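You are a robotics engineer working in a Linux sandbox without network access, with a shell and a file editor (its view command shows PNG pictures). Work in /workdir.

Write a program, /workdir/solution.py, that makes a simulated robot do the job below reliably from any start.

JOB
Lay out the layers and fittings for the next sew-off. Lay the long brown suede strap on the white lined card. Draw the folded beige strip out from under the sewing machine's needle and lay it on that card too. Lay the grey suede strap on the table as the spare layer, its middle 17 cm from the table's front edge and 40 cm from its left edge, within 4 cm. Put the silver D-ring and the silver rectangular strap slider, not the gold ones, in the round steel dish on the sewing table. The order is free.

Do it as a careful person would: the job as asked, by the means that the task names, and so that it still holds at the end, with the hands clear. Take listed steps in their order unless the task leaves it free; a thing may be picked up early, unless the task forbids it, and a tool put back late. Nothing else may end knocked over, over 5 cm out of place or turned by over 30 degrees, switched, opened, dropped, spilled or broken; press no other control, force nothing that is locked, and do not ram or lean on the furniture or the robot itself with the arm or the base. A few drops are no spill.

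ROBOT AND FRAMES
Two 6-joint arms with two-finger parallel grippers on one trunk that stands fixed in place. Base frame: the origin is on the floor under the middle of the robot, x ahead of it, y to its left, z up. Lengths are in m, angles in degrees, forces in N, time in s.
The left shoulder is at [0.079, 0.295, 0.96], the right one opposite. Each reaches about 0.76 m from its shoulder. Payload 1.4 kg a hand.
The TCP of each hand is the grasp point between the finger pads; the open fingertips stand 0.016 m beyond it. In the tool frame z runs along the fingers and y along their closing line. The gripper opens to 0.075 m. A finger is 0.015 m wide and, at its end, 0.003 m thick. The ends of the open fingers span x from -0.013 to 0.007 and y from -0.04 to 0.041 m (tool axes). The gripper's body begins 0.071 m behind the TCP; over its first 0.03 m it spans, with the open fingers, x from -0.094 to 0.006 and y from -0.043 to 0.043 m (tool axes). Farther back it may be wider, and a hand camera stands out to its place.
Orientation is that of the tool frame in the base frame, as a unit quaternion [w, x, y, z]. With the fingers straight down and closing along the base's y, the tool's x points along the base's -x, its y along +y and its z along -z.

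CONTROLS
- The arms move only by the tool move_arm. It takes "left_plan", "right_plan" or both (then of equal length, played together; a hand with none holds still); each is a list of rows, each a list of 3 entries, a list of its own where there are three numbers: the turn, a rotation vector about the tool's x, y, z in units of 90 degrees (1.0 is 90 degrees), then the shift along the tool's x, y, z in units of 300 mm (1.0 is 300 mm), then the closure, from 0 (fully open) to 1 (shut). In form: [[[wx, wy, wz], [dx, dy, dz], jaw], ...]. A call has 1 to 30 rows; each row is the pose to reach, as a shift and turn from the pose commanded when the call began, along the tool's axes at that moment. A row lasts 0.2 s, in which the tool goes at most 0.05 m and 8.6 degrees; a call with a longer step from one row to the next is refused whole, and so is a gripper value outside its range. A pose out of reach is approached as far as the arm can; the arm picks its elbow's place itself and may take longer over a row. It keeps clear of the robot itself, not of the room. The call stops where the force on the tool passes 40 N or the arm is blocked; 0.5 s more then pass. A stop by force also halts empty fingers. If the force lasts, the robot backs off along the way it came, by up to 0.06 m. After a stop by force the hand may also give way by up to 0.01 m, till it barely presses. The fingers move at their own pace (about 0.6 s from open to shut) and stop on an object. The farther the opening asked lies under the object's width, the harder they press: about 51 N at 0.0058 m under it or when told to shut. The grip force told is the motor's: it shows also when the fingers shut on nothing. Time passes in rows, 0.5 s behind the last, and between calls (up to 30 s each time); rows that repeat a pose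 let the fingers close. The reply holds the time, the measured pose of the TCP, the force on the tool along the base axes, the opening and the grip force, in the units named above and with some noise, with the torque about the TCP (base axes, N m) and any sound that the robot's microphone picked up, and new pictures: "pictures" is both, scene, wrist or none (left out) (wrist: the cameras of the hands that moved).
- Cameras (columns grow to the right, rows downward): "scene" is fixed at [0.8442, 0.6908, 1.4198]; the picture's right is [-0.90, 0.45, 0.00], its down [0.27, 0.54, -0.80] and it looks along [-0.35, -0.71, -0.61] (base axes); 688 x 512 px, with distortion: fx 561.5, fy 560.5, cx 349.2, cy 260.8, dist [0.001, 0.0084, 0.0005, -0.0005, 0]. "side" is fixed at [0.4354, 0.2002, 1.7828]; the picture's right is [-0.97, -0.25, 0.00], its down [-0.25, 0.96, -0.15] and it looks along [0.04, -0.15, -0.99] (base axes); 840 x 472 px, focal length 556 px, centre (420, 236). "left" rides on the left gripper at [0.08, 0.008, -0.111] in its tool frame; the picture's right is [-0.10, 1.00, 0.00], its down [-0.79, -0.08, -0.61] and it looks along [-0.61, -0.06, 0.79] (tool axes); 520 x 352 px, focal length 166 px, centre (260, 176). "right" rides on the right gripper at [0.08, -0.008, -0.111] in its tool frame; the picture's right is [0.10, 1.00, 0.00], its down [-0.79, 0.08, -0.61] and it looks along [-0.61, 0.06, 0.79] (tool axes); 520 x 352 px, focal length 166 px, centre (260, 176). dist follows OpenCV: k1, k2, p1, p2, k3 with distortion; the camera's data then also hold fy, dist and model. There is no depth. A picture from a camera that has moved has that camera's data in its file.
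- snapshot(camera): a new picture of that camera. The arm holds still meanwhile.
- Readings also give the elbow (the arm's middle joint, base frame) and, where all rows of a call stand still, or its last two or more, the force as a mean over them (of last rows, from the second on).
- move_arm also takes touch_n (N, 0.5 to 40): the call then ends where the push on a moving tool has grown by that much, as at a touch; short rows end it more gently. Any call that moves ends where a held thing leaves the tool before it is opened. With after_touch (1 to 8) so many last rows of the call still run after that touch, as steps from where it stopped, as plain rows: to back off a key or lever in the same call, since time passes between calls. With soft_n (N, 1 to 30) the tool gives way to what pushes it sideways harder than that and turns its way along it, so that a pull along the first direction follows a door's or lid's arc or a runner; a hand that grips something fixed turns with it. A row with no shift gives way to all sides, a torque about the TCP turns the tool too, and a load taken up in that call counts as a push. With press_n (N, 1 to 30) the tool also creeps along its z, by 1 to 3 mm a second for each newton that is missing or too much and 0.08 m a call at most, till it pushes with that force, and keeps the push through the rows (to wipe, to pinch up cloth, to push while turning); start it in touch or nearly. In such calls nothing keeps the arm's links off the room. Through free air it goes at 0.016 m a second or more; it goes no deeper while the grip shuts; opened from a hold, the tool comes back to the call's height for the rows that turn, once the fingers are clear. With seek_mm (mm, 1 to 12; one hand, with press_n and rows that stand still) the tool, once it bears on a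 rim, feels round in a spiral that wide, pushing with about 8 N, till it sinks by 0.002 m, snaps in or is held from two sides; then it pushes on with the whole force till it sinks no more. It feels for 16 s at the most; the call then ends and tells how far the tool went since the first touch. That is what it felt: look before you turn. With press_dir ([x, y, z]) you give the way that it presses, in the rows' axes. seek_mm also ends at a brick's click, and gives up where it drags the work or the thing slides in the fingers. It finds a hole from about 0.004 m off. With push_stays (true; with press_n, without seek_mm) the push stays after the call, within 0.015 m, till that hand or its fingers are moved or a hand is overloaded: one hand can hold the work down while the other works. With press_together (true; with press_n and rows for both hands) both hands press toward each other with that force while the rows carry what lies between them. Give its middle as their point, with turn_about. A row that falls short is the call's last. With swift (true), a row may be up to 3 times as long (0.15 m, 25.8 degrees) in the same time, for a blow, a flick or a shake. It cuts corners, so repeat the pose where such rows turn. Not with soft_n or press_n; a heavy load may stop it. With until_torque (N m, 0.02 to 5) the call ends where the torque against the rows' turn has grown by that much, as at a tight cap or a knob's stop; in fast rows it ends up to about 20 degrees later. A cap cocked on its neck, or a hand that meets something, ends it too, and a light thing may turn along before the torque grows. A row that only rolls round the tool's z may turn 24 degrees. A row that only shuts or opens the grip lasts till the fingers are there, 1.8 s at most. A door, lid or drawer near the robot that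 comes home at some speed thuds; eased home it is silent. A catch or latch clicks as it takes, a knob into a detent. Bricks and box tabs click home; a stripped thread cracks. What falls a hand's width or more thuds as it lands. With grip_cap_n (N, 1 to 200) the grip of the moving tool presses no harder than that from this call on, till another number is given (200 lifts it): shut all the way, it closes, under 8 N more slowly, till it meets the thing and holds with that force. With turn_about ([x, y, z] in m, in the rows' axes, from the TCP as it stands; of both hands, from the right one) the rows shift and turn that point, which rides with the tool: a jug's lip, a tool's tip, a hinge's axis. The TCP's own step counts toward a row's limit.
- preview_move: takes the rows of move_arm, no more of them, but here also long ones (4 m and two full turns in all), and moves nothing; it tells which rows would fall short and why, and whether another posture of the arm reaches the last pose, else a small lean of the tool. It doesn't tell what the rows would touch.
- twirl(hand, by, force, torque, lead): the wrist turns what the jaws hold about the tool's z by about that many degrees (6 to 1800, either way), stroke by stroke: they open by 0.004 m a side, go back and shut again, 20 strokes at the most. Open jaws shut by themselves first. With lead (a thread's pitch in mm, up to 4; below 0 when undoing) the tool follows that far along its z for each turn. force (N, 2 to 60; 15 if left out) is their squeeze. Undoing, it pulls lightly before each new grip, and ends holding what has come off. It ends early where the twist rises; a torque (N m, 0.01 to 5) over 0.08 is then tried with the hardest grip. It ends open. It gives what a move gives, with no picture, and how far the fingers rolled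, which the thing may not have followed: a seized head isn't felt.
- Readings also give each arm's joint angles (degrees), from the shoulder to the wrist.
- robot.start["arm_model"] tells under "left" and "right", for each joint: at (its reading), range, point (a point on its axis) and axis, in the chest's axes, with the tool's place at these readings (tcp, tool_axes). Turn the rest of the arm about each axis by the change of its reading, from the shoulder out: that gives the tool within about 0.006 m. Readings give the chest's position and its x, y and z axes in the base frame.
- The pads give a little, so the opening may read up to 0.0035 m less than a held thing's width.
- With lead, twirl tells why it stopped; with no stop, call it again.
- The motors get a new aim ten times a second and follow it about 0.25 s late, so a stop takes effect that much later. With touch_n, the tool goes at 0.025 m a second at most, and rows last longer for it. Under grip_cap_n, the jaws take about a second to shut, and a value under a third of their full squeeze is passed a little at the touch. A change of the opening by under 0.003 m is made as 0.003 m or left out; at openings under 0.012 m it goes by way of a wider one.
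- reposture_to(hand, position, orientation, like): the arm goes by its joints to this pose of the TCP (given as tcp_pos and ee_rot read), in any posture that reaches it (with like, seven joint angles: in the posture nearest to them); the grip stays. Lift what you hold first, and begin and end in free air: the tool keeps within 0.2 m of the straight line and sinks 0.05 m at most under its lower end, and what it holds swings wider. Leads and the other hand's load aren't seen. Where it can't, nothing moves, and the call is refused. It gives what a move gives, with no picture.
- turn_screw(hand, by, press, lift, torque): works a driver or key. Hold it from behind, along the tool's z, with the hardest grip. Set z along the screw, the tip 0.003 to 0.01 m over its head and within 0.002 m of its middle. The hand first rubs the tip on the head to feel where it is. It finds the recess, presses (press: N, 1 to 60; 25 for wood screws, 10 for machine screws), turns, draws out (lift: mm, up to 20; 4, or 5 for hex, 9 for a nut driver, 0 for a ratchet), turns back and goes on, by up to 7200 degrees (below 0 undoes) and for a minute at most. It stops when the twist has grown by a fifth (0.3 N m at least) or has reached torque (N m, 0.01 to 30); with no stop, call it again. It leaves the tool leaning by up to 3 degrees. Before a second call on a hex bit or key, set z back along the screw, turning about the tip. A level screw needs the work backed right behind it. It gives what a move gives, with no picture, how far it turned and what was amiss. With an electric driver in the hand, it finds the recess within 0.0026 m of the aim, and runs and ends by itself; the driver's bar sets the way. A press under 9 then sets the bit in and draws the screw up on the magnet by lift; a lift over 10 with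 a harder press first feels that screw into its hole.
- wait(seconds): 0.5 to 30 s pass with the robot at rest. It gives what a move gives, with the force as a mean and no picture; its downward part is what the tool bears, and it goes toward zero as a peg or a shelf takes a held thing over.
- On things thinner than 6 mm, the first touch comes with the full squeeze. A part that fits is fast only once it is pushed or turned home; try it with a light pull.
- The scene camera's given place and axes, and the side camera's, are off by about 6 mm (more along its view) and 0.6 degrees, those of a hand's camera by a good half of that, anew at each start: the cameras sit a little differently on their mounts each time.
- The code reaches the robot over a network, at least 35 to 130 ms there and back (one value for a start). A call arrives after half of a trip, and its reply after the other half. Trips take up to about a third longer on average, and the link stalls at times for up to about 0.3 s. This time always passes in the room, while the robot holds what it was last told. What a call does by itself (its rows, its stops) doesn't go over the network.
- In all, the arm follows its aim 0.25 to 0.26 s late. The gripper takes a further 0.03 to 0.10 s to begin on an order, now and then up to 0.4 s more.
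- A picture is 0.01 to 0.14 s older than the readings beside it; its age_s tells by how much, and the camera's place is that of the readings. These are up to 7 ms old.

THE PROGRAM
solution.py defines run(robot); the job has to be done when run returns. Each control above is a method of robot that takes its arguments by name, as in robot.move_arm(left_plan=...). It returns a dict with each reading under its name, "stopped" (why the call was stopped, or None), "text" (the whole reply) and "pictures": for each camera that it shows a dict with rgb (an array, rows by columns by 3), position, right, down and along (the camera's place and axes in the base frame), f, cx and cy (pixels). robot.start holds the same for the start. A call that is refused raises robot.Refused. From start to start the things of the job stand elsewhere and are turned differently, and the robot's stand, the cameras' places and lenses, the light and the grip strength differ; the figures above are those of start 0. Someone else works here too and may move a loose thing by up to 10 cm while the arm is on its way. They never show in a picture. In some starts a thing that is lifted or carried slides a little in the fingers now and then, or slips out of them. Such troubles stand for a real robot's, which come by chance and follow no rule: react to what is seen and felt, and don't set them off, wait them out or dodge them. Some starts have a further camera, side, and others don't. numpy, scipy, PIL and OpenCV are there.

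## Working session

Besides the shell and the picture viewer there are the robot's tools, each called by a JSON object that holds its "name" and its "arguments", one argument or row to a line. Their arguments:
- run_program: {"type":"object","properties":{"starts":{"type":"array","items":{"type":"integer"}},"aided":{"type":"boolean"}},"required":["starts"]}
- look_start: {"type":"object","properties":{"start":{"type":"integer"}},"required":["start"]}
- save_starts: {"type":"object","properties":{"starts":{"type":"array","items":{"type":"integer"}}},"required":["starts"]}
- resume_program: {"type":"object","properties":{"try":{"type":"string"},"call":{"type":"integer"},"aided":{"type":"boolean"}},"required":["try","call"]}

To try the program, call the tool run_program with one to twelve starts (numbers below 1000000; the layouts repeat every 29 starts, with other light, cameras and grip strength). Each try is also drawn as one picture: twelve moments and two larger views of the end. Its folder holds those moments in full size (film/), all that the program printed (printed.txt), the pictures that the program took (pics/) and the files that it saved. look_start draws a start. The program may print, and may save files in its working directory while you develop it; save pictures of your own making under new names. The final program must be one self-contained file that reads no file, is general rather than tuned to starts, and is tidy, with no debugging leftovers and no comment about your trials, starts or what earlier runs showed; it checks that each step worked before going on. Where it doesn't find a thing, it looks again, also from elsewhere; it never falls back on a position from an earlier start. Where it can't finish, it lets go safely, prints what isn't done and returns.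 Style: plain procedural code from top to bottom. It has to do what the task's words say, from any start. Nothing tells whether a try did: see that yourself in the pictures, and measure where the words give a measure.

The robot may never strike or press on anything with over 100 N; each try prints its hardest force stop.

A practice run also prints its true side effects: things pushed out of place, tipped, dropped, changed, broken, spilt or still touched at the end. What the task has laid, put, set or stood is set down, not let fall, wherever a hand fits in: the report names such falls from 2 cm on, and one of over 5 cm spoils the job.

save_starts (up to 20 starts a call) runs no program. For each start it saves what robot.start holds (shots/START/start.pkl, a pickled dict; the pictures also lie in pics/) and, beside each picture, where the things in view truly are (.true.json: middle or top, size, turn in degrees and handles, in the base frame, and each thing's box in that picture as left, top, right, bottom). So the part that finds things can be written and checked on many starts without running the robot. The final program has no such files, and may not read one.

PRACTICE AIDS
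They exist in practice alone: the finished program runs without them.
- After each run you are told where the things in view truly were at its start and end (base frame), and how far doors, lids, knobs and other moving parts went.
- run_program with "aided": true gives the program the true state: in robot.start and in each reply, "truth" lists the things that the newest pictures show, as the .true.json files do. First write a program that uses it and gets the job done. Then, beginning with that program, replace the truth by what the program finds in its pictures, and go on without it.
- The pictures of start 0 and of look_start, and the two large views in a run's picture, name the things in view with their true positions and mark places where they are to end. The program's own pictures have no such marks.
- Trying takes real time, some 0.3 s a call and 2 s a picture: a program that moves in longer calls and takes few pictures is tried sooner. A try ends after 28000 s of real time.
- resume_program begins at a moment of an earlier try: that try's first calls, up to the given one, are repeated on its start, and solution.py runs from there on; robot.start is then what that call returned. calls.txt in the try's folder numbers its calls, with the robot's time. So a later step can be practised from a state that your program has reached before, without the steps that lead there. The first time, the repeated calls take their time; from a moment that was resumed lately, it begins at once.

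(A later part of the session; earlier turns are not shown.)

{"name": "run_program", "arguments": {
  "starts": [324,328,329,330,331,332,333,334,335,336,337]
}}

```text
start 324: the program ran to its end; ended at 340 s after 241 calls; force stops 0; side effects: none; picture: runs/053_start324/film.png
truly, at the start (base frame, m): suede strap middle [0.5, 0.16, 0.761], its own corners [[0.424, 0.177, 0.763], [0.427, 0.132, 0.761], [0.576, 0.143, 0.761], [0.573, 0.188, 0.763]], 100% lying open; job card middle [0.423, -0.004, 0.76], turned -26.0 degrees; folded suede strip middle [0.752, -0.1, 0.83], its own corners [[0.807, -0.081, 0.859], [0.807, -0.119, 0.859], [0.805, -0.119, 0.861], [0.805, -0.082, 0.861]], 45% lying open; suede strap middle [0.481, 0.349, 0.761], its own corners [[0.408, 0.377, 0.763], [0.404, 0.332, 0.761], [0.553, 0.32, 0.761], [0.557, 0.365, 0.763]], 100% lying open; sewing table front top [0.46, -0.2, 0.76], turned -90.0 degrees; D-ring middle [0.363, -0.288, 0.762], turned 147.0 degrees; fittings dish middle [0.49, -0.307, 0.781], turned -156.0 degrees; strap slider middle [0.466, -0.13, 0.762], turned 25.0 degrees; zigzag slider middle [0.701, -0.2, 1.001], slid to 0.0 (shut 0.0, open 0.036); stitch length dial middle [0.702, -0.322, 0.972], turned to 200.0 degrees (shut 0.0, open 250.0); thread tension dial middle [0.71, -0.138, 0.926], turned to -0.0 degrees (shut 0.0, open 240.0); reverse button middle [0.705, -0.322, 0.917], slid to -0.0 (shut 0.0, open 0.007); drop feed knob middle [0.693, -0.305, 0.832], turned to 0.0 degrees (shut 0.0, open 90.0); power switch middle [0.705, -0.332, 0.882], slid to 0.02 (shut 0.0, open 0.02); bobbin winder latch middle [0.729, -0.324, 1.051], slid to 0.0 (shut 0.0, open 0.008); doubled suede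 offcut middle [0.673, 0.175, 0.762], its own corners [[0.729, 0.202, 0.761], [0.733, 0.158, 0.761], [0.724, 0.159, 0.762], [0.719, 0.203, 0.762]], 55% lying open
truly, at the end (base frame, m): suede strap middle [0.416, -0.021, 0.768], its own corners [[0.36, 0.032, 0.763], [0.339, -0.008, 0.761], [0.473, -0.074, 0.766], [0.492, -0.034, 0.768]], 100% lying open; job card middle [0.423, -0.004, 0.76], turned -26.0 degrees; folded suede strip middle [0.433, 0.011, 0.774], its own corners [[0.496, 0.002, 0.787], [0.479, -0.03, 0.796], [0.479, -0.03, 0.799], [0.496, 0.003, 0.793]], 45% lying open; suede strap middle [0.495, 0.163, 0.764], its own corners [[0.421, 0.187, 0.762], [0.42, 0.142, 0.763], [0.569, 0.139, 0.766], [0.57, 0.183, 0.766]], 100% lying open; sewing table front top [0.46, -0.2, 0.76], turned -90.0 degrees; D-ring middle [0.485, -0.28, 0.776], turned 151.0 degrees; fittings dish middle [0.49, -0.307, 0.781], turned -156.0 degrees; strap slider middle [0.483, -0.325, 0.776], turned 30.0 degrees; stitch length dial middle [0.702, -0.322, 0.972], turned to 200.0 degrees (shut 0.0, open 250.0); reverse button middle [0.705, -0.322, 0.917], slid to -0.0 (shut 0.0, open 0.007)
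truly, parts that move: zigzag slider slides from 0 (shut) to 36 (open) mm: 0 at the start, 0 to 0 on the way, 0 at the end; stitch length dial turns from 0 (shut) to 250 (open) degrees: 200 at the start, 200 to 200 on the way, 200 at the end; thread tension dial turns from 0 (shut) to 240 (open) degrees: -0 at the start, -0 to -0 on the way, 0 at the end; reverse button slides from 0 (shut) to 7 (open) mm: -0 at the start, -0 to -0 on the way, -0 at the end; drop feed knob turns from 0 (shut) to 90 (open) degrees: 0 at the start, 0 to 0 on the way, 0 at the end; power switch slides from 0 (shut) to 20 (open) mm: 20 at the start, 20 to 20 on the way, 20 at the end; bobbin winder latch slides from 0 (shut) to 8 (open) mm: 0 at the start, 0 to 0 on the way, 0 at the end; leather clip jaw turns from 0 (shut) to 28 (open) degrees: -0 at the start, -0 to -0 on the way, -0 at the end
All is laid out.

start 328: the program ran to its end; ended at 338 s after 242 calls; force stops 0; side effects: none; picture: runs/053_start328/film.png
truly, at the start (base frame, m): suede strap middle [0.45, 0.26, 0.761], its own corners [[0.374, 0.277, 0.763], [0.377, 0.232, 0.761], [0.526, 0.243, 0.761], [0.523, 0.288, 0.763]], 100% lying open; job card middle [0.467, 0.034, 0.76], turned 6.0 degrees; folded suede strip middle [0.702, 0.0, 0.83], its own corners [[0.757, 0.019, 0.859], [0.757, -0.019, 0.859], [0.755, -0.019, 0.861], [0.755, 0.018, 0.861]], 45% lying open; suede strap middle [0.431, 0.449, 0.761], its own corners [[0.358, 0.477, 0.763], [0.354, 0.432, 0.761], [0.503, 0.42, 0.761], [0.507, 0.465, 0.763]], 100% lying open; sewing table front top [0.41, -0.1, 0.76], turned -90.0 degrees; D-ring middle [0.345, -0.047, 0.762], turned 158.0 degrees; fittings dish middle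 [0.469, -0.259, 0.781], turned -143.0 degrees; strap slider middle [0.522, -0.096, 0.762], turned 145.0 degrees; zigzag slider middle [0.651, -0.1, 1.001], slid to 0.0 (shut 0.0, open 0.036); stitch length dial middle [0.652, -0.222, 0.972], turned to 200.0 degrees (shut 0.0, open 250.0); reverse button middle [0.655, -0.222, 0.917], slid to -0.0 (shut 0.0, open 0.007); thread tension dial middle [0.66, -0.038, 0.926], turned to -0.0 degrees (shut 0.0, open 240.0); power switch middle [0.655, -0.232, 0.882], slid to 0.02 (shut 0.0, open 0.02); drop feed knob middle [0.643, -0.205, 0.832], turned to 0.0 degrees (shut 0.0, open 90.0); bobbin winder latch middle [0.679, -0.224, 1.051], slid to 0.0 (shut 0.0, open 0.008); doubled suede offcut middle [0.623, 0.275, 0.762], its own corners [[0.679, 0.302, 0.761], [0.683, 0.258, 0.761], [0.674, 0.259, 0.762], [0.669, 0.303, 0.762]], 55% lying open
truly, at the end (base frame, m): suede strap middle [0.475, 0.015, 0.767], its own corners [[0.399, 0.03, 0.761], [0.403, -0.015, 0.761], [0.551, 0.002, 0.767], [0.545, 0.046, 0.77]], 100% lying open; job card middle [0.467, 0.034, 0.76], turned 6.0 degrees; folded suede strip middle [0.463, 0.048, 0.775], its own corners [[0.521, 0.077, 0.787], [0.525, 0.04, 0.794], [0.525, 0.041, 0.799], [0.521, 0.078, 0.793]], 46% lying open; suede strap middle [0.447, 0.258, 0.764], its own corners [[0.373, 0.281, 0.764], [0.372, 0.236, 0.764], [0.522, 0.235, 0.764], [0.522, 0.28, 0.764]], 100% lying open; sewing table front top [0.41, -0.1, 0.76], turned -90.0 degrees; D-ring middle [0.466, -0.237, 0.776], turned 152.0 degrees; fittings dish middle [0.469, -0.259, 0.781], turned -143.0 degrees; strap slider middle [0.467, -0.28, 0.776], turned 150.0 degrees; suede brush middle [0.6, -0.6, 0.776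], turned -10.0 degrees; speed pedal middle [0.658, -0.46, 0.793], turned to -0.0 degrees (shut 0.0, open 10.0); suede eraser middle [0.59, -0.665, 0.769], turned -20.0 degrees; doubled suede offcut middle [0.628, 0.345, 0.762], its own corners [[0.69, 0.382, 0.761], [0.7, 0.343, 0.761], [0.689, 0.337, 0.762], [0.681, 0.376, 0.762]], 56% lying open; stitch length dial middle [0.652, -0.222, 0.972], turned to 200.0 degrees (shut 0.0, open 250.0); foot control middle [0.66, -0.46, 0.771], turned -90.0 degrees; hand wheel middle [0.7, -0.293, 0.99], turned to -0.1 degrees (shut 0.0, open 360.0); reverse button middle [0.655, -0.222, 0.917], slid to -0.0 (shut 0.0, open 0.007)
truly, parts that move: zigzag slider slides from 0 (shut) to 36 (open) mm: 0 at the start, 0 to 0 on the way, 0 at the end; stitch length dial turns from 0 (shut) to 250 (open) degrees: 200 at the start, 200 to 200 on the way, 200 at the end; reverse button slides from 0 (shut) to 7 (open) mm: -0 at the start, -0 to -0 on the way, -0 at the end; thread tension dial turns from 0 (shut) to 240 (open) degrees: -0 at the start, -0 to -0 on the way, 0 at the end; power switch slides from 0 (shut) to 20 (open) mm: 20 at the start, 20 to 20 on the way, 20 at the end; drop feed knob turns from 0 (shut) to 90 (open) degrees: 0 at the start, 0 to 0 on the way, 0 at the end; bobbin winder latch slides from 0 (shut) to 8 (open) mm: 0 at the start, 0 to 0 on the way, 0 at the end; speed pedal turns from 0 (shut) to 10 (open) degrees: -0 at the start, -0 to -0 on the way, -0 at the end
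All is laid out.

start 329: the program ran to its end; ended at 354 s after 244 calls; force stops 0; side effects: none; picture: runs/053_start329/film.png
truly, at the start (base frame, m): suede strap middle [0.5, 0.16, 0.761], its own corners [[0.424, 0.177, 0.763], [0.427, 0.132, 0.761], [0.576, 0.143, 0.761], [0.573, 0.188, 0.763]], 100% lying open; job card middle [0.451, 0.056, 0.76], turned -168.0 degrees; folded suede strip middle [0.752, -0.1, 0.83], its own corners [[0.807, -0.081, 0.859], [0.807, -0.119, 0.859], [0.805, -0.119, 0.861], [0.805, -0.082, 0.861]], 45% lying open; suede strap middle [0.481, 0.349, 0.761], its own corners [[0.408, 0.377, 0.763], [0.404, 0.332, 0.761], [0.553, 0.32, 0.761], [0.557, 0.365, 0.763]], 100% lying open; sewing table front top [0.46, -0.2, 0.76], turned -90.0 degrees; D-ring middle [0.381, -0.111, 0.762], turned -179.0 degrees; fittings dish middle [0.528, -0.24, 0.781], turned -137.0 degrees; strap slider middle [0.404, -0.074, 0.762], turned -81.0 degrees; zigzag slider middle [0.701, -0.2, 1.001], slid to 0.0 (shut 0.0, open 0.036); thread tension dial middle [0.71, -0.138, 0.926], turned to -0.0 degrees (shut 0.0, open 240.0); thread take-up lever middle [0.733, -0.107, 0.997], turned to 0.0 degrees (shut -25.0, open 60.0); stitch length dial middle [0.702, -0.322, 0.972], turned to 200.0 degrees (shut 0.0, open 250.0); reverse button middle [0.705, -0.322, 0.917], slid to -0.0 (shut 0.0, open 0.007); drop feed knob middle [0.693, -0.305, 0.832], turned to 0.0 degrees (shut 0.0, open 90.0)
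truly, at the end (base frame, m): suede strap middle [0.458, 0.037, 0.768], its own corners [[0.381, 0.03, 0.769], [0.398, -0.011, 0.768], [0.535, 0.045, 0.761], [0.518, 0.086, 0.763]], 100% lying open; job card middle [0.452, 0.057, 0.76], turned -169.0 degrees; folded suede strip middle [0.452, 0.066, 0.787], its own corners [[0.5, 0.107, 0.802], [0.507, 0.07, 0.803], [0.508, 0.037, 0.829], [0.508, 0.075, 0.829]], 62% lying open; suede strap middle [0.497, 0.169, 0.766], its own corners [[0.421, 0.184, 0.763], [0.425, 0.14, 0.761], [0.573, 0.153, 0.77], [0.569, 0.198, 0.769]], 100% lying open; sewing table front top [0.46, -0.2, 0.76], turned -90.0 degrees; D-ring middle [0.526, -0.217, 0.776], turned 180.0 degrees; fittings dish middle [0.528, -0.24, 0.781], turned -137.0 degrees; strap slider middle [0.522, -0.26, 0.776], turned -80.0 degrees; stitch length dial middle [0.702, -0.322, 0.972], turned to 200.0 degrees (shut 0.0, open 250.0); reverse button middle [0.705, -0.322, 0.917], slid to -0.0 (shut 0.0, open 0.007); power switch middle [0.705, -0.332, 0.882], slid to 0.02 (shut 0.0, open 0.02)
truly, parts that move: zigzag slider slides from 0 (shut) to 36 (open) mm: 0 at the start, 0 to 0 on the way, 0 at the end; thread tension dial turns from 0 (shut) to 240 (open) degrees: -0 at the start, -0 to -0 on the way, 0 at the end; thread take-up lever turns from -25 (shut) to 60 (open) degrees: 0 at the start, 0 to 0 on the way, 0 at the end; stitch length dial turns from 0 (shut) to 250 (open) degrees: 200 at the start, 200 to 200 on the way, 200 at the end; reverse button slides from 0 (shut) to 7 (open) mm: -0 at the start, -0 to -0 on the way, -0 at the end; drop feed knob turns from 0 (shut) to 90 (open) degrees: 0 at the start, 0 to 0 on the way, 0 at the end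; power switch slides from 0 (shut) to 20 (open) mm: 20 at the start, 20 to 20 on the way, 20 at the end; leather clip jaw turns from 0 (shut) to 28 (open) degrees: -0 at the start, -0 to -0 on the way, -0 at the end
All is laid out.

start 330: the program ran to its end; ended at 349 s after 248 calls; force stops 0; side effects: none; picture: runs/053_start330/film.png
truly, at the start (base frame, m): suede strap middle [0.5, 0.21, 0.761], its own corners [[0.424, 0.227, 0.763], [0.427, 0.182, 0.761], [0.576, 0.193, 0.761], [0.573, 0.238, 0.763]], 100% lying open; job card middle [0.414, -0.01, 0.76], turned -153.0 degrees; folded suede strip middle [0.752, -0.05, 0.83], its own corners [[0.807, -0.031, 0.859], [0.807, -0.069, 0.859], [0.805, -0.069, 0.861], [0.805, -0.032, 0.861]], 45% lying open; suede strap middle [0.481, 0.399, 0.761], its own corners [[0.408, 0.427, 0.763], [0.404, 0.382, 0.761], [0.553, 0.37, 0.761], [0.557, 0.415, 0.763]], 100% lying open; sewing table front top [0.46, -0.15, 0.76], turned -90.0 degrees; D-ring middle [0.534, -0.101, 0.762], turned -34.0 degrees; fittings dish middle [0.505, -0.266, 0.781], turned -95.0 degrees; strap slider middle [0.58, -0.138, 0.762], turned 174.0 degrees; zigzag slider middle [0.701, -0.15, 1.001], slid to 0.0 (shut 0.0, open 0.036); stitch length dial middle [0.702, -0.272, 0.972], turned to 200.0 degrees (shut 0.0, open 250.0); thread tension dial middle [0.71, -0.088, 0.926], turned to -0.0 degrees (shut 0.0, open 240.0); reverse button middle [0.705, -0.272, 0.917], slid to -0.0 (shut 0.0, open 0.007); drop feed knob middle [0.693, -0.255, 0.832], turned to 0.0 degrees (shut 0.0, open 90.0); power switch middle [0.705, -0.282, 0.882], slid to 0.02 (shut 0.0, open 0.02); bobbin winder latch middle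 [0.729, -0.274, 1.051], slid to 0.0 (shut 0.0, open 0.008)
truly, at the end (base frame, m): suede strap middle [0.423, -0.026, 0.767], its own corners [[0.347, -0.041, 0.762], [0.369, -0.081, 0.761], [0.499, -0.01, 0.766], [0.477, 0.029, 0.769]], 100% lying open; job card middle [0.418, -0.008, 0.76], turned -154.0 degrees; folded suede strip middle [0.412, 0.007, 0.773], its own corners [[0.452, 0.051, 0.798], [0.466, 0.017, 0.806], [0.465, 0.016, 0.806], [0.451, 0.05, 0.798]], 44% lying open; suede strap middle [0.499, 0.205, 0.765], its own corners [[0.425, 0.228, 0.763], [0.425, 0.183, 0.763], [0.574, 0.181, 0.767], [0.574, 0.226, 0.766]], 100% lying open; sewing table front top [0.46, -0.15, 0.76], turned -90.0 degrees; D-ring middle [0.502, -0.242, 0.776], turned -30.0 degrees; fittings dish middle [0.505, -0.266, 0.781], turned -95.0 degrees; strap slider middle [0.499, -0.286, 0.776], turned 171.0 degrees; stitch length dial middle [0.702, -0.272, 0.972], turned to 200.0 degrees (shut 0.0, open 250.0)
truly, parts that move: zigzag slider slides from 0 (shut) to 36 (open) mm: 0 at the start, 0 to 0 on the way, 0 at the end; stitch length dial turns from 0 (shut) to 250 (open) degrees: 200 at the start, 200 to 200 on the way, 200 at the end; thread tension dial turns from 0 (shut) to 240 (open) degrees: -0 at the start, -0 to -0 on the way, 0 at the end; reverse button slides from 0 (shut) to 7 (open) mm: -0 at the start, -0 to -0 on the way, -0 at the end; drop feed knob turns from 0 (shut) to 90 (open) degrees: 0 at the start, 0 to 0 on the way, 0 at the end; power switch slides from 0 (shut) to 20 (open) mm: 20 at the start, 20 to 20 on the way, 20 at the end; bobbin winder latch slides from 0 (shut) to 8 (open) mm: 0 at the start, 0 to 0 on the way, 0 at the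 end; leather clip jaw turns from 0 (shut) to 28 (open) degrees: -0 at the start, -0 to -0 on the way, -0 at the end
All is laid out.

start 331: the program ran to its end; ended at 391 s after 252 calls; force stops 0; side effects: none; picture: runs/053_start331/film.png
truly, at the start (base frame, m): suede strap middle [0.5, 0.26, 0.761], its own corners [[0.424, 0.277, 0.763], [0.427, 0.232, 0.761], [0.576, 0.243, 0.761], [0.573, 0.288, 0.763]], 100% lying open; job card middle [0.567, 0.074, 0.76], turned 109.0 degrees; folded suede strip middle [0.752, 0.0, 0.83], its own corners [[0.807, 0.019, 0.859], [0.807, -0.019, 0.859], [0.805, -0.019, 0.861], [0.805, 0.018, 0.861]], 45% lying open; suede strap middle [0.481, 0.449, 0.761], its own corners [[0.408, 0.477, 0.763], [0.404, 0.432, 0.761], [0.553, 0.42, 0.761], [0.557, 0.465, 0.763]], 100% lying open; sewing table front top [0.46, -0.1, 0.76], turned -90.0 degrees; D-ring middle [0.417, 0.159, 0.762], turned -147.0 degrees; fittings dish middle [0.501, -0.142, 0.781], turned -22.0 degrees; strap slider middle [0.438, 0.078, 0.762], turned -28.0 degrees; zigzag slider middle [0.701, -0.1, 1.001], slid to 0.0 (shut 0.0, open 0.036); stitch length dial middle [0.702, -0.222, 0.972], turned to 200.0 degrees (shut 0.0, open 250.0); reverse button middle [0.705, -0.222, 0.917], slid to -0.0 (shut 0.0, open 0.007); thread tension dial middle [0.71, -0.038, 0.926], turned to -0.0 degrees (shut 0.0, open 240.0); drop feed knob middle [0.693, -0.205, 0.832], turned to 0.0 degrees (shut 0.0, open 90.0); power switch middle [0.705, -0.232, 0.882], slid to 0.02 (shut 0.0, open 0.02); bobbin winder latch middle [0.729, -0.224, 1.051], slid to 0.0 (shut 0.0, open 0.008)
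truly, at the end (base frame, m): suede strap middle [0.586, 0.079, 0.767], its own corners [[0.581, 0.156, 0.765], [0.539, 0.141, 0.761], [0.592, 0.001, 0.765], [0.633, 0.018, 0.768]], 100% lying open; job card middle [0.572, 0.073, 0.76], turned 107.0 degrees; folded suede strip middle [0.553, 0.071, 0.771], its own corners [[0.582, 0.02, 0.8], [0.546, 0.011, 0.795], [0.547, 0.012, 0.796], [0.583, 0.022, 0.801]], 46% lying open; suede strap middle [0.497, 0.265, 0.767], its own corners [[0.423, 0.287, 0.761], [0.423, 0.242, 0.761], [0.571, 0.242, 0.771], [0.571, 0.287, 0.771]], 98% lying open; sewing table front top [0.46, -0.1, 0.76], turned -90.0 degrees; D-ring middle [0.498, -0.122, 0.776], turned -153.0 degrees; fittings dish middle [0.501, -0.142, 0.781], turned -22.0 degrees; strap slider middle [0.499, -0.165, 0.776], turned -29.0 degrees; suede brush middle [0.65, -0.6, 0.776], turned -10.0 degrees
truly, parts that move: zigzag slider slides from 0 (shut) to 36 (open) mm: 0 at the start, 0 to 0 on the way, 0 at the end; stitch length dial turns from 0 (shut) to 250 (open) degrees: 200 at the start, 200 to 200 on the way, 200 at the end; reverse button slides from 0 (shut) to 7 (open) mm: -0 at the start, -0 to -0 on the way, -0 at the end; thread tension dial turns from 0 (shut) to 240 (open) degrees: -0 at the start, -0 to -0 on the way, 0 at the end; drop feed knob turns from 0 (shut) to 90 (open) degrees: 0 at the start, 0 to 0 on the way, 0 at the end; power switch slides from 0 (shut) to 20 (open) mm: 20 at the start, 20 to 20 on the way, 20 at the end; bobbin winder latch slides from 0 (shut) to 8 (open) mm: 0 at the start, 0 to 0 on the way, 0 at the end; slide plate slides from 0 (shut) to 50 (open) mm: 0 at the start, 0 to 0 on the way, 0 at the end
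All is laid out.

start 332: the program ran to its end; ended at 363 s after 256 calls; force stops 0; side effects: none; picture: runs/053_start332/film.png
truly, at the start (base frame, m): suede strap middle [0.55, 0.26, 0.761], its own corners [[0.474, 0.277, 0.763], [0.477, 0.232, 0.761], [0.626, 0.243, 0.761], [0.623, 0.288, 0.763]], 100% lying open; job card middle [0.569, 0.062, 0.76], turned -8.0 degrees; folded suede strip middle [0.802, 0.0, 0.83], its own corners [[0.857, 0.019, 0.859], [0.857, -0.019, 0.859], [0.855, -0.019, 0.861], [0.855, 0.018, 0.861]], 45% lying open; suede strap middle [0.531, 0.449, 0.761], its own corners [[0.458, 0.477, 0.763], [0.454, 0.432, 0.761], [0.603, 0.42, 0.761], [0.607, 0.465, 0.763]], 100% lying open; sewing table front top [0.51, -0.1, 0.76], turned -90.0 degrees; D-ring middle [0.42, -0.085, 0.762], turned 177.0 degrees; fittings dish middle [0.499, -0.272, 0.781], turned -22.0 degrees; strap slider middle [0.517, -0.136, 0.762], turned -158.0 degrees; zigzag slider middle [0.751, -0.1, 1.001], slid to 0.0 (shut 0.0, open 0.036)
truly, at the end (base frame, m): suede strap middle [0.572, 0.037, 0.767], its own corners [[0.501, 0.067, 0.768], [0.495, 0.023, 0.766], [0.644, 0.008, 0.761], [0.648, 0.052, 0.764]], 100% lying open; job card middle [0.569, 0.062, 0.76], turned -8.0 degrees; folded suede strip middle [0.567, 0.077, 0.773], its own corners [[0.629, 0.087, 0.791], [0.622, 0.05, 0.793], [0.618, 0.041, 0.791], [0.626, 0.075, 0.804]], 46% lying open; suede strap middle [0.547, 0.262, 0.767], its own corners [[0.472, 0.283, 0.762], [0.473, 0.239, 0.761], [0.621, 0.241, 0.771], [0.621, 0.285, 0.77]], 99% lying open; sewing table front top [0.51, -0.1, 0.76], turned -90.0 degrees; D-ring middle [0.495, -0.245, 0.776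], turned 172.0 degrees; fittings dish middle [0.499, -0.272, 0.781], turned -22.0 degrees; strap slider middle [0.491, -0.29, 0.776], turned -159.0 degrees
truly, parts that move: zigzag slider slides from 0 (shut) to 36 (open) mm: 0 at the start, 0 to 0 on the way, 0 at the end; slide plate slides from 0 (shut) to 50 (open) mm: 0 at the start, 0 to 0 on the way, 0 at the end; leather clip jaw turns from 0 (shut) to 28 (open) degrees: -0 at the start, -0 to -0 on the way, -0 at the end; thread tension dial turns from 0 (shut) to 240 (open) degrees: -0 at the start, -0 to -0 on the way, 0 at the end; presser foot slides from 0 (shut) to 12 (open) mm: 11.4 at the start, 11.4 to 11.7 on the way, 11.7 at the end; presser foot lever turns from 0 (shut) to 85 (open) degrees: 81.1 at the start, 81.1 to 83.2 on the way, 83.1 at the end; needle bar slides from -24 (shut) to 10 (open) mm: -0 at the start, -0 to -0 on the way, -0 at the end; presser foot thumb screw turns from 0 (shut) to 90 (open) degrees: 0 at the start, 0 to 0 on the way, 0 at the end
All is laid out.

start 333: the program ran to its end; ended at 359 s after 238 calls; force stops 0; side effects: none; picture: runs/053_start333/film.png
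truly, at the start (base frame, m): suede strap middle [0.55, 0.21, 0.761], its own corners [[0.474, 0.227, 0.763], [0.477, 0.182, 0.761], [0.626, 0.193, 0.761], [0.623, 0.238, 0.763]], 100% lying open; job card middle [0.542, 0.044, 0.76], turned 7.0 degrees; folded suede strip middle [0.802, -0.05, 0.83], its own corners [[0.857, -0.031, 0.859], [0.857, -0.069, 0.859], [0.855, -0.069, 0.861], [0.855, -0.032, 0.861]], 45% lying open; suede strap middle [0.531, 0.399, 0.761], its own corners [[0.458, 0.427, 0.763], [0.454, 0.382, 0.761], [0.603, 0.37, 0.761], [0.607, 0.415, 0.763]], 100% lying open; sewing table front top [0.51, -0.15, 0.76], turned -90.0 degrees; D-ring middle [0.539, -0.165, 0.762], turned -102.0 degrees; fittings dish middle [0.476, -0.319, 0.781], turned -121.0 degrees; strap slider middle [0.625, -0.113, 0.762], turned -143.0 degrees; zigzag slider middle [0.751, -0.15, 1.001], slid to 0.0 (shut 0.0, open 0.036)
truly, at the end (base frame, m): suede strap middle [0.55, 0.025, 0.767], its own corners [[0.473, 0.036, 0.766], [0.48, -0.008, 0.763], [0.627, 0.016, 0.762], [0.619, 0.06, 0.766]], 100% lying open; job card middle [0.546, 0.045, 0.76], turned 6.0 degrees; folded suede strip middle [0.547, 0.064, 0.772], its own corners [[0.597, 0.094, 0.798], [0.603, 0.057, 0.804], [0.601, 0.058, 0.804], [0.596, 0.095, 0.798]], 44% lying open; suede strap middle [0.545, 0.211, 0.765], its own corners [[0.471, 0.234, 0.762], [0.471, 0.189, 0.761], [0.62, 0.188, 0.769], [0.62, 0.233, 0.768]], 100% lying open; sewing table front top [0.51, -0.15, 0.76], turned -90.0 degrees; D-ring middle [0.487, -0.296, 0.776], turned -100.0 degrees; fittings dish middle [0.476, -0.319, 0.781], turned -121.0 degrees; strap slider middle [0.476, -0.342, 0.776], turned -139.0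 degrees
truly, parts that move: zigzag slider slides from 0 (shut) to 36 (open) mm: 0 at the start, 0 to 0 on the way, 0 at the end; leather clip jaw turns from 0 (shut) to 28 (open) degrees: -0 at the start, -0 to -0 on the way, -0 at the end; slide plate slides from 0 (shut) to 50 (open) mm: 0 at the start, 0 to 0 on the way, 0 at the end; thread tension dial turns from 0 (shut) to 240 (open) degrees: -0 at the start, -0 to -0 on the way, 0 at the end; needle bar slides from -24 (shut) to 10 (open) mm: -0 at the start, -0 to -0 on the way, -0 at the end; presser foot slides from 0 (shut) to 12 (open) mm: 11.4 at the start, 11.4 to 11.7 on the way, 11.7 at the end; thread take-up lever turns from -25 (shut) to 60 (open) degrees: 0 at the start, 0 to 0 on the way, 0 at the end; foot pressure knob turns from 0 (shut) to 180 (open) degrees: 90 at the start, 90 to 90 on the way, 90 at the end
All is laid out.

start 334: the program ran to its end; ended at 421 s after 274 calls; force stops 0; side effects: none; picture: runs/053_start334/film.png
truly, at the start (base frame, m): suede strap middle [0.5, 0.16, 0.761], its own corners [[0.424, 0.177, 0.763], [0.427, 0.132, 0.761], [0.576, 0.143, 0.761], [0.573, 0.188, 0.763]], 100% lying open; job card middle [0.443, -0.015, 0.76], turned 43.0 degrees; folded suede strip middle [0.752, -0.1, 0.83], its own corners [[0.807, -0.081, 0.859], [0.807, -0.119, 0.859], [0.805, -0.119, 0.861], [0.805, -0.082, 0.861]], 45% lying open; suede strap middle [0.481, 0.349, 0.761], its own corners [[0.408, 0.377, 0.763], [0.404, 0.332, 0.761], [0.553, 0.32, 0.761], [0.557, 0.365, 0.763]], 100% lying open; sewing table front top [0.46, -0.2, 0.76], turned -90.0 degrees; D-ring middle [0.463, -0.162, 0.762], turned -14.0 degrees; fittings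 dish middle [0.468, -0.297, 0.781], turned 44.0 degrees; strap slider middle [0.579, -0.036, 0.762], turned 61.0 degrees; zigzag slider middle [0.701, -0.2, 1.001], slid to 0.0 (shut 0.0, open 0.036); doubled suede offcut middle [0.673, 0.175, 0.762], its own corners [[0.729, 0.202, 0.761], [0.733, 0.158, 0.761], [0.724, 0.159, 0.762], [0.719, 0.203, 0.762]], 55% lying open; thread tension dial middle [0.71, -0.138, 0.926], turned to -0.0 degrees (shut 0.0, open 240.0); doubled suede offcut middle [0.689, 0.099, 0.762], its own corners [[0.735, 0.148, 0.761], [0.754, 0.111, 0.761], [0.749, 0.105, 0.762], [0.73, 0.143, 0.762]], 55% lying open; stitch length dial middle [0.702, -0.322, 0.972], turned to 200.0 degrees (shut 0.0, open 250.0)
truly, at the end (base frame, m): suede strap middle [0.454, -0.027, 0.767], its own corners [[0.383, -0.058, 0.761], [0.412, -0.092, 0.761], [0.524, 0.006, 0.767], [0.495, 0.039, 0.77]], 100% lying open; job card middle [0.445, -0.015, 0.76], turned 42.0 degrees; folded suede strip middle [0.431, -0.003, 0.772], its own corners [[0.457, 0.05, 0.798], [0.481, 0.022, 0.805], [0.479, 0.022, 0.805], [0.455, 0.049, 0.798]], 44% lying open; suede strap middle [0.499, 0.162, 0.764], its own corners [[0.425, 0.185, 0.764], [0.424, 0.14, 0.764], [0.573, 0.138, 0.764], [0.574, 0.183, 0.764]], 100% lying open; sewing table front top [0.46, -0.2, 0.76], turned -90.0 degrees; D-ring middle [0.471, -0.276, 0.776], turned -21.0 degrees; fittings dish middle [0.468, -0.297, 0.781], turned 44.0 degrees; strap slider middle [0.471, -0.322, 0.776], turned 69.0 degrees; stitch length dial middle [0.702, -0.322, 0.972], turned to 200.0 degrees (shut 0.0, open 250.0); reverse button middle [0.705, -0.322, 0.917], slid to -0.0 (shut 0.0, open 0.007); power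 switch middle [0.705, -0.332, 0.882], slid to 0.02 (shut 0.0, open 0.02)
truly, parts that move: zigzag slider slides from 0 (shut) to 36 (open) mm: 0 at the start, 0 to 0 on the way, 0 at the end; thread tension dial turns from 0 (shut) to 240 (open) degrees: -0 at the start, -0 to -0 on the way, 0 at the end; stitch length dial turns from 0 (shut) to 250 (open) degrees: 200 at the start, 200 to 200 on the way, 200 at the end; reverse button slides from 0 (shut) to 7 (open) mm: -0 at the start, -0 to -0 on the way, -0 at the end; power switch slides from 0 (shut) to 20 (open) mm: 20 at the start, 20 to 20 on the way, 20 at the end; leather clip jaw turns from 0 (shut) to 28 (open) degrees: -0 at the start, -0 to -0 on the way, -0 at the end; slide plate slides from 0 (shut) to 50 (open) mm: 0 at the start, 0 to 0 on the way, 0 at the end; presser foot slides from 0 (shut) to 12 (open) mm: 11.4 at the start, 11.4 to 11.7 on the way, 11.7 at the end
Mishap: the fingers missed the D-ring.
All is laid out.

start 335: the program ran to its end; ended at 358 s after 239 calls; force stops 0; side effects: none; picture: runs/053_start335/film.png
truly, at the start (base frame, m): suede strap middle [0.55, 0.16, 0.761], its own corners [[0.474, 0.177, 0.763], [0.477, 0.132, 0.761], [0.626, 0.143, 0.761], [0.623, 0.188, 0.763]], 100% lying open; job card middle [0.508, 0.075, 0.76], turned -179.0 degrees; folded suede strip middle [0.802, -0.1, 0.83], its own corners [[0.857, -0.081, 0.859], [0.857, -0.119, 0.859], [0.855, -0.119, 0.861], [0.855, -0.082, 0.861]], 45% lying open; suede strap middle [0.531, 0.349, 0.761], its own corners [[0.458, 0.377, 0.763], [0.454, 0.332, 0.761], [0.603, 0.32, 0.761], [0.607, 0.365, 0.763]], 100% lying open; sewing table front top [0.51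, -0.2, 0.76], turned -90.0 degrees; D-ring middle [0.404, 0.039, 0.762], turned -41.0 degrees; fittings dish middle [0.517, -0.318, 0.781], turned -69.0 degrees; strap slider middle [0.471, -0.052, 0.762], turned -9.0 degrees
truly, at the end (base frame, m): suede strap middle [0.505, 0.057, 0.767], its own corners [[0.431, 0.08, 0.761], [0.431, 0.035, 0.761], [0.58, 0.035, 0.767], [0.579, 0.08, 0.77]], 99% lying open; job card middle [0.508, 0.075, 0.76], turned -179.0 degrees; folded suede strip middle [0.507, 0.09, 0.773], its own corners [[0.56, 0.116, 0.798], [0.561, 0.08, 0.806], [0.56, 0.078, 0.808], [0.559, 0.115, 0.801]], 43% lying open; suede strap middle [0.543, 0.161, 0.767], its own corners [[0.469, 0.183, 0.761], [0.469, 0.138, 0.761], [0.617, 0.138, 0.771], [0.617, 0.183, 0.77]], 99% lying open; sewing table front top [0.51, -0.2, 0.76], turned -90.0 degrees; D-ring middle [0.513, -0.294, 0.776], turned -39.0 degrees; fittings dish middle [0.517, -0.318, 0.781], turned -69.0 degrees; strap slider middle [0.512, -0.339, 0.776], turned 10.0 degrees
truly, parts that move: leather clip jaw turns from 0 (shut) to 28 (open) degrees: -0 at the start, -0 to -0 on the way, -0 at the end; slide plate slides from 0 (shut) to 50 (open) mm: 0 at the start, 0 to 0 on the way, 0 at the end; thread tension dial turns from 0 (shut) to 240 (open) degrees: -0 at the start, -0 to -0 on the way, 0 at the end; needle bar slides from -24 (shut) to 10 (open) mm: -0 at the start, -0 to -0 on the way, -0 at the end; zigzag slider slides from 0 (shut) to 36 (open) mm: 0 at the start, 0 to 0 on the way, 0 at the end; presser foot slides from 0 (shut) to 12 (open) mm: 11.4 at the start, 11.4 to 11.7 on the way, 11.7 at the end; presser foot thumb screw turns from 0 (shut) to 90 (open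) degrees: 0 at the start, 0 to 0 on the way, 0 at the end; stitch length dial turns from 0 (shut) to 250 (open) degrees: 200 at the start, 200 to 200 on the way, 200 at the end
All is laid out.

start 336: the program ran to its end; ended at 357 s after 243 calls; force stops 0; side effects: none; picture: runs/053_start336/film.png
truly, at the start (base frame, m): suede strap middle [0.55, 0.21, 0.761], its own corners [[0.474, 0.227, 0.763], [0.477, 0.182, 0.761], [0.626, 0.193, 0.761], [0.623, 0.238, 0.763]], 100% lying open; job card middle [0.596, 0.042, 0.76], turned -41.0 degrees; folded suede strip middle [0.802, -0.05, 0.83], its own corners [[0.857, -0.031, 0.859], [0.857, -0.069, 0.859], [0.855, -0.069, 0.861], [0.855, -0.032, 0.861]], 45% lying open; suede strap middle [0.531, 0.399, 0.761], its own corners [[0.458, 0.427, 0.763], [0.454, 0.382, 0.761], [0.603, 0.37, 0.761], [0.607, 0.415, 0.763]], 100% lying open; sewing table front top [0.51, -0.15, 0.76], turned -90.0 degrees; D-ring middle [0.43, 0.025, 0.762], turned -10.0 degrees; fittings dish middle [0.599, -0.299, 0.781], turned -163.0 degrees; strap slider middle [0.611, -0.103, 0.762], turned 113.0 degrees
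truly, at the end (base frame, m): suede strap middle [0.585, 0.026, 0.767], its own corners [[0.555, 0.098, 0.762], [0.521, 0.07, 0.761], [0.616, -0.045, 0.765], [0.65, -0.016, 0.772]], 100% lying open; job card middle [0.597, 0.042, 0.76], turned -41.0 degrees; folded suede strip middle [0.606, 0.058, 0.776], its own corners [[0.671, 0.057, 0.781], [0.66, 0.022, 0.781], [0.66, 0.023, 0.796], [0.671, 0.058, 0.793]], 46% lying open; suede strap middle [0.547, 0.213, 0.766], its own corners [[0.473, 0.237, 0.764], [0.472, 0.192, 0.767], [0.621, 0.188, 0.763], [0.623, 0.233, 0.767]], 100% lying open; sewing table front top [0.51, -0.15, 0.76], turned -90.0 degrees; D-ring middle [0.511, -0.326, 0.776], turned -9.0 degrees; fittings dish middle [0.516, -0.345, 0.781], turned -162.0 degrees; strap slider middle [0.516, -0.374, 0.776], turned 130.0 degrees
truly, parts that move: leather clip jaw turns from 0 (shut) to 28 (open) degrees: -0 at the start, -0 to -0 on the way, -0 at the end; slide plate slides from 0 (shut) to 50 (open) mm: 0 at the start, 0 to 0 on the way, 0 at the end; thread tension dial turns from 0 (shut) to 240 (open) degrees: -0 at the start, -0 to -0 on the way, 0 at the end; presser foot slides from 0 (shut) to 12 (open) mm: 11.4 at the start, 11.4 to 11.7 on the way, 11.7 at the end; zigzag slider slides from 0 (shut) to 36 (open) mm: 0 at the start, 0 to 0 on the way, 0 at the end; foot pressure knob turns from 0 (shut) to 180 (open) degrees: 90 at the start, 90 to 90 on the way, 90 at the end; needle bar slides from -24 (shut) to 10 (open) mm: -0 at the start, -0 to -0 on the way, -0 at the end; stitch length dial turns from 0 (shut) to 250 (open) degrees: 200 at the start, 200 to 200 on the way, 200 at the end
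All is laid out.

start 337: the program ran to its end; ended at 335 s after 238 calls; force stops 0; side effects: none; picture: runs/053_start337/film.png
truly, at the start (base frame, m): suede strap middle [0.5, 0.26, 0.761], its own corners [[0.424, 0.277, 0.763], [0.427, 0.232, 0.761], [0.576, 0.243, 0.761], [0.573, 0.288, 0.763]], 100% lying open; job card middle [0.414, 0.092, 0.76], turned 20.0 degrees; folded suede strip middle [0.752, 0.0, 0.83], its own corners [[0.807, 0.019, 0.859], [0.807, -0.019, 0.859], [0.805, -0.019, 0.861], [0.805, 0.018, 0.861]], 45% lying open; suede strap middle [0.481, 0.449, 0.761], its own corners [[0.408, 0.477, 0.763], [0.404, 0.432, 0.761], [0.553, 0.42, 0.761], [0.557, 0.465, 0.763]], 100% lying open; sewing table front top [0.46, -0.1, 0.76], turned -90.0 degrees; D-ring middle [0.453, -0.029, 0.762], turned 77.0 degrees; fittings dish middle [0.427, -0.22, 0.781], turned 51.0 degrees; strap slider middle [0.567, -0.022, 0.762], turned -155.0 degrees; zigzag slider middle [0.701, -0.1, 1.001], slid to 0.0 (shut 0.0, open 0.036)
truly, at the end (base frame, m): suede strap middle [0.42, 0.076, 0.767], its own corners [[0.343, 0.072, 0.762], [0.358, 0.03, 0.761], [0.498, 0.082, 0.767], [0.482, 0.124, 0.769]], 100% lying open; job card middle [0.414, 0.092, 0.76], turned 20.0 degrees; folded suede strip middle [0.409, 0.103, 0.773], its own corners [[0.448, 0.149, 0.797], [0.464, 0.116, 0.805], [0.463, 0.113, 0.805], [0.448, 0.146, 0.798]], 45% lying open; suede strap middle [0.5, 0.262, 0.765], its own corners [[0.426, 0.285, 0.763], [0.426, 0.24, 0.763], [0.575, 0.239, 0.767], [0.575, 0.284, 0.766]], 100% lying open; sewing table front top [0.46, -0.1, 0.76], turned -90.0 degrees; D-ring middle [0.42, -0.193, 0.776],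 turned 80.0 degrees; fittings dish middle [0.427, -0.22, 0.781], turned 51.0 degrees; strap slider middle [0.425, -0.238, 0.776], turned -140.0 degrees; suede brush middle [0.65, -0.6, 0.776], turned -10.0 degrees
truly, parts that move: zigzag slider slides from 0 (shut) to 36 (open) mm: 0 at the start, 0 to 0 on the way, 0 at the end; slide plate slides from 0 (shut) to 50 (open) mm: 0 at the start, 0 to 0 on the way, 0 at the end; leather clip jaw turns from 0 (shut) to 28 (open) degrees: -0 at the start, -0 to -0 on the way, -0 at the end; thread tension dial turns from 0 (shut) to 240 (open) degrees: -0 at the start, -0 to -0 on the way, 0 at the end; presser foot thumb screw turns from 0 (shut) to 90 (open) degrees: 0 at the start, 0 to 0 on the way, 0 at the end; presser foot slides from 0 (shut) to 12 (open) mm: 11.4 at the start, 11.4 to 11.7 on the way, 11.7 at the end; foot pressure knob turns from 0 (shut) to 180 (open) degrees: 90 at the start, 90 to 90 on the way, 90 at the end; stitch length dial turns from 0 (shut) to 250 (open) degrees: 200 at the start, 200 to 200 on the way, 200 at the end
All is laid out.
```

View /workdir/runs/053_start329/film.png

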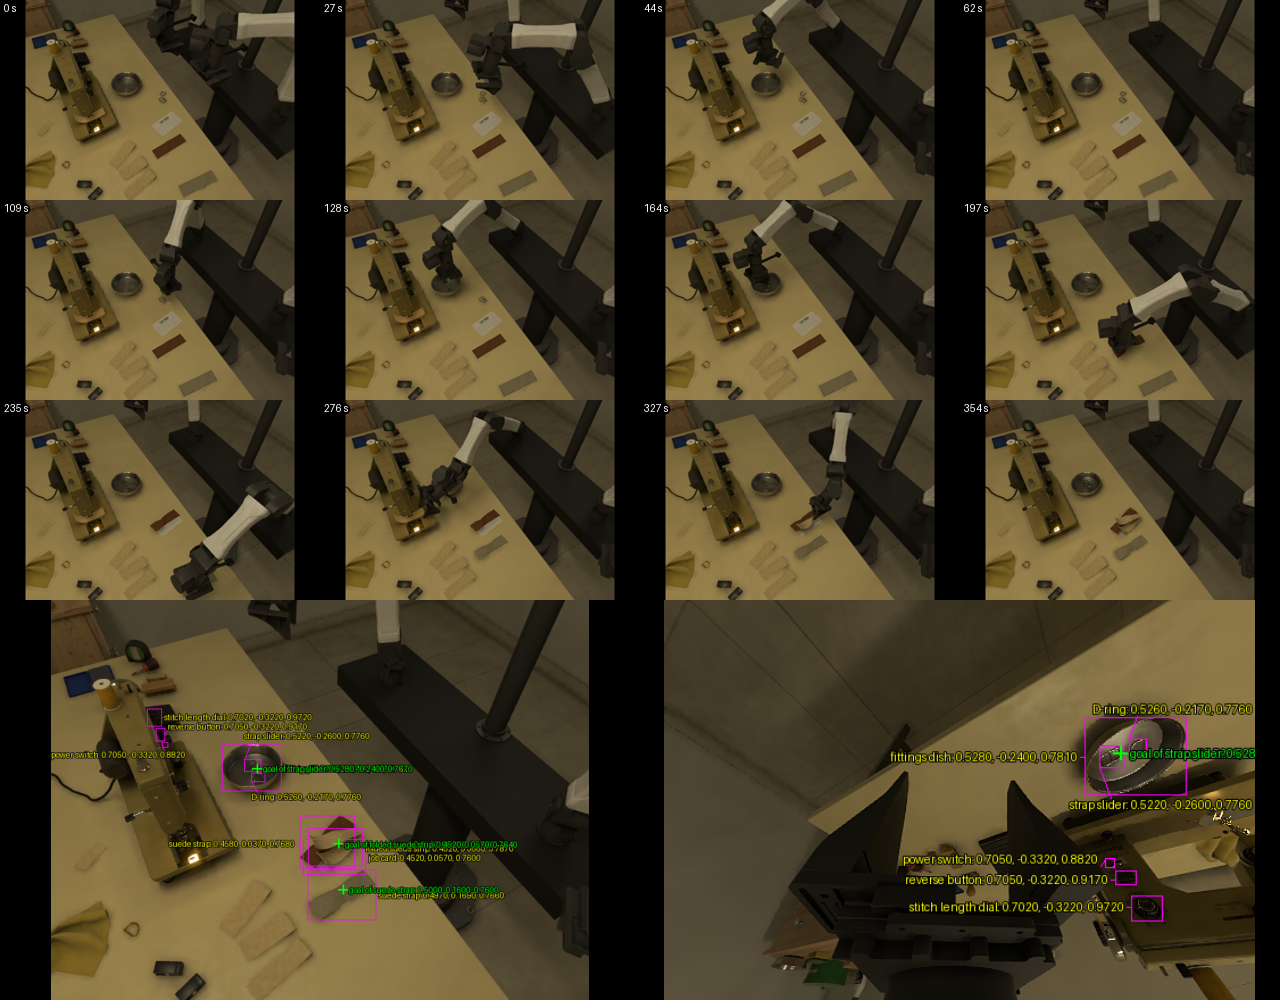

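```bash
cd /workdir/runs/053_start329; ls; ls film pics | head -80; cat /workdir/dev/endv.py | head -30
```

```text
calls.txt
film
film.png
pics
printed.txt
solution.py
film:
00_0s.png
01_27s.png
02_44s.png
03_62s.png
04_109s.png
05_128s.png
06_164s.png
07_197s.png
08_235s.png
09_276s.png
10_327s.png
11_354s.png

pics:
000_left.json
000_left.png
000_right.json
000_right.png
000_scene.json
000_scene.png
000_side.json
000_side.png
005_left.json
005_left.png
009_left.json
009_left.png
013_left.json
013_left.png
017_left.json
017_left.png
021_left.json
021_left.png
026_right.json
026_right.png
030_right.json
030_right.png
034_right.json
034_right.png
038_right.json
038_right.png
041_right.json
041_right.png
044_scene.json
044_scene.png
045_side.json
045_side.png
049_right.json
049_right.png
050_scene.json
050_scene.png
064_side.json
064_side.png
067_right.json
067_right.png
090_right.json
090_right.png
093_right.json
093_right.png
105_side.json
105_side.png
109_right.json
109_right.png
130_right.json
130_right.png
135_left.json
135_left.png
146_side.json
146_side.png
149_left.json
149_left.png
164_left.json
164_left.png
167_left.json
167_left.png
170_scene.json
170_scene.png
174_left.json
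174_left.png
200_left.json
# endv.py RUN... : zoomed crops of the last fixed-camera pictures round the card and the grey strap
from t_see import *
ims=[]
for run in sys.argv[1:]:
    L=getlog(run)
    i=[k for k,l in enumerate(L) if l[0]=='snapshot' and 'scene' in l[2]['pictures']][-1]
    w,p=at(L,i); cam=camera_of(w,p); rgb=L[i][2]['pictures']['scene']['rgb']
    for n in (CARD,GREY):
        c=project(cam,at_height(w[n],0.77)); s=cam['f']*0.11/np.linalg.norm(at_height(w[n],0.77)-cam['position'])
        M=np.array([[s/110,0,c[0]-s],[0,s/110,c[1]-s*0.75]])
        im=cv2.warpAffine(np.clip(rgb*1.35,0,255).astype(np.uint8),M,(220,165),flags=cv2.INTER_CUBIC|cv2.WARP_INVERSE_MAP)
        cv2.putText(im,run[9:],(3,14),0,0.5,(255,255,255),1); ims.append(im)
save('a.png',tile(ims,6))
```

```bash
cd /workdir/runs/053_start329; ls pics/*.png | tail -14; tail -50 calls.txt | cut -c1-150; python3 - <<'E'
import cv2,numpy as np,glob
fs=sorted(glob.glob('pics/*.png'))[-10:]
ims=[]
for f in fs:
    im=cv2.imread(f)
    if 'scene' in f: im=im[230:370,290:470]
    elif 'side' in f: pass
    else: im=im[40:290,100:420]
    im=cv2.resize(np.clip(im*1.6,0,255).astype(np.uint8),(400,312),interpolation=cv2.INTER_CUBIC); cv2.putText(im,f[5:],(3,14),0,0.5,(255,255,255),1); ims.append(im)
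while len(ims)%4: ims.append(ims[0]*0)
cv2.imwrite('/tmp/v.png',np.vstack([np.hstack(ims[i:i+4]) for i in range(0,len(ims),4)]))
E
```

```text
pics/170_scene.png
pics/174_left.png
pics/200_left.png
pics/203_left.png
pics/206_scene.png
pics/241_side.png
pics/244_right.png
pics/263_right.png
pics/266_right.png
pics/268_scene.png
pics/269_scene.png
pics/270_side.png
pics/271_scene.png
pics/275_right.png
195 290.7 s move_arm
196 291.7 s move_arm
197 292.7 s move_arm
198 295.1 s move_arm
199 297.5 s move_arm
200 298.7 s move_arm
201 299.4 s move_arm
202 300.2 s move_arm
203 301.2 s move_arm
204 301.9 s move_arm
205 302.7 s move_arm
206 303.5 s move_arm
207 309.8 s move_arm
208 311.7 s move_arm
209 314.5 s move_arm
210 314.5 s snapshot
211 318.7 s move_arm
212 320.2 s wait
213 320.3 s snapshot
214 321.2 s move_arm
215 322.0 s move_arm
216 322.8 s move_arm
217 323.5 s move_arm
218 324.3 s move_arm
219 325.1 s move_arm
220 325.9 s move_arm
221 326.6 s move_arm
222 327.4 s move_arm
223 328.2 s move_arm
224 328.9 s move_arm
225 329.9 s move_arm
226 330.7 s move_arm
227 331.4 s move_arm
228 332.2 s move_arm
229 333.4 s move_arm
230 334.9 s wait
231 335.0 s snapshot
232 337.2 s move_arm
233 338.7 s wait
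234 338.8 s snapshot
235 343.2 s move_arm
236 343.3 s snapshot
237 343.6 s snapshot
238 344.0 s snapshot
239 344.4 s snapshot
240 348.0 s move_arm
241 349.2 s move_arm
242 350.7 s wait
243 350.8 s snapshot
244 354.2 s move_arm
```

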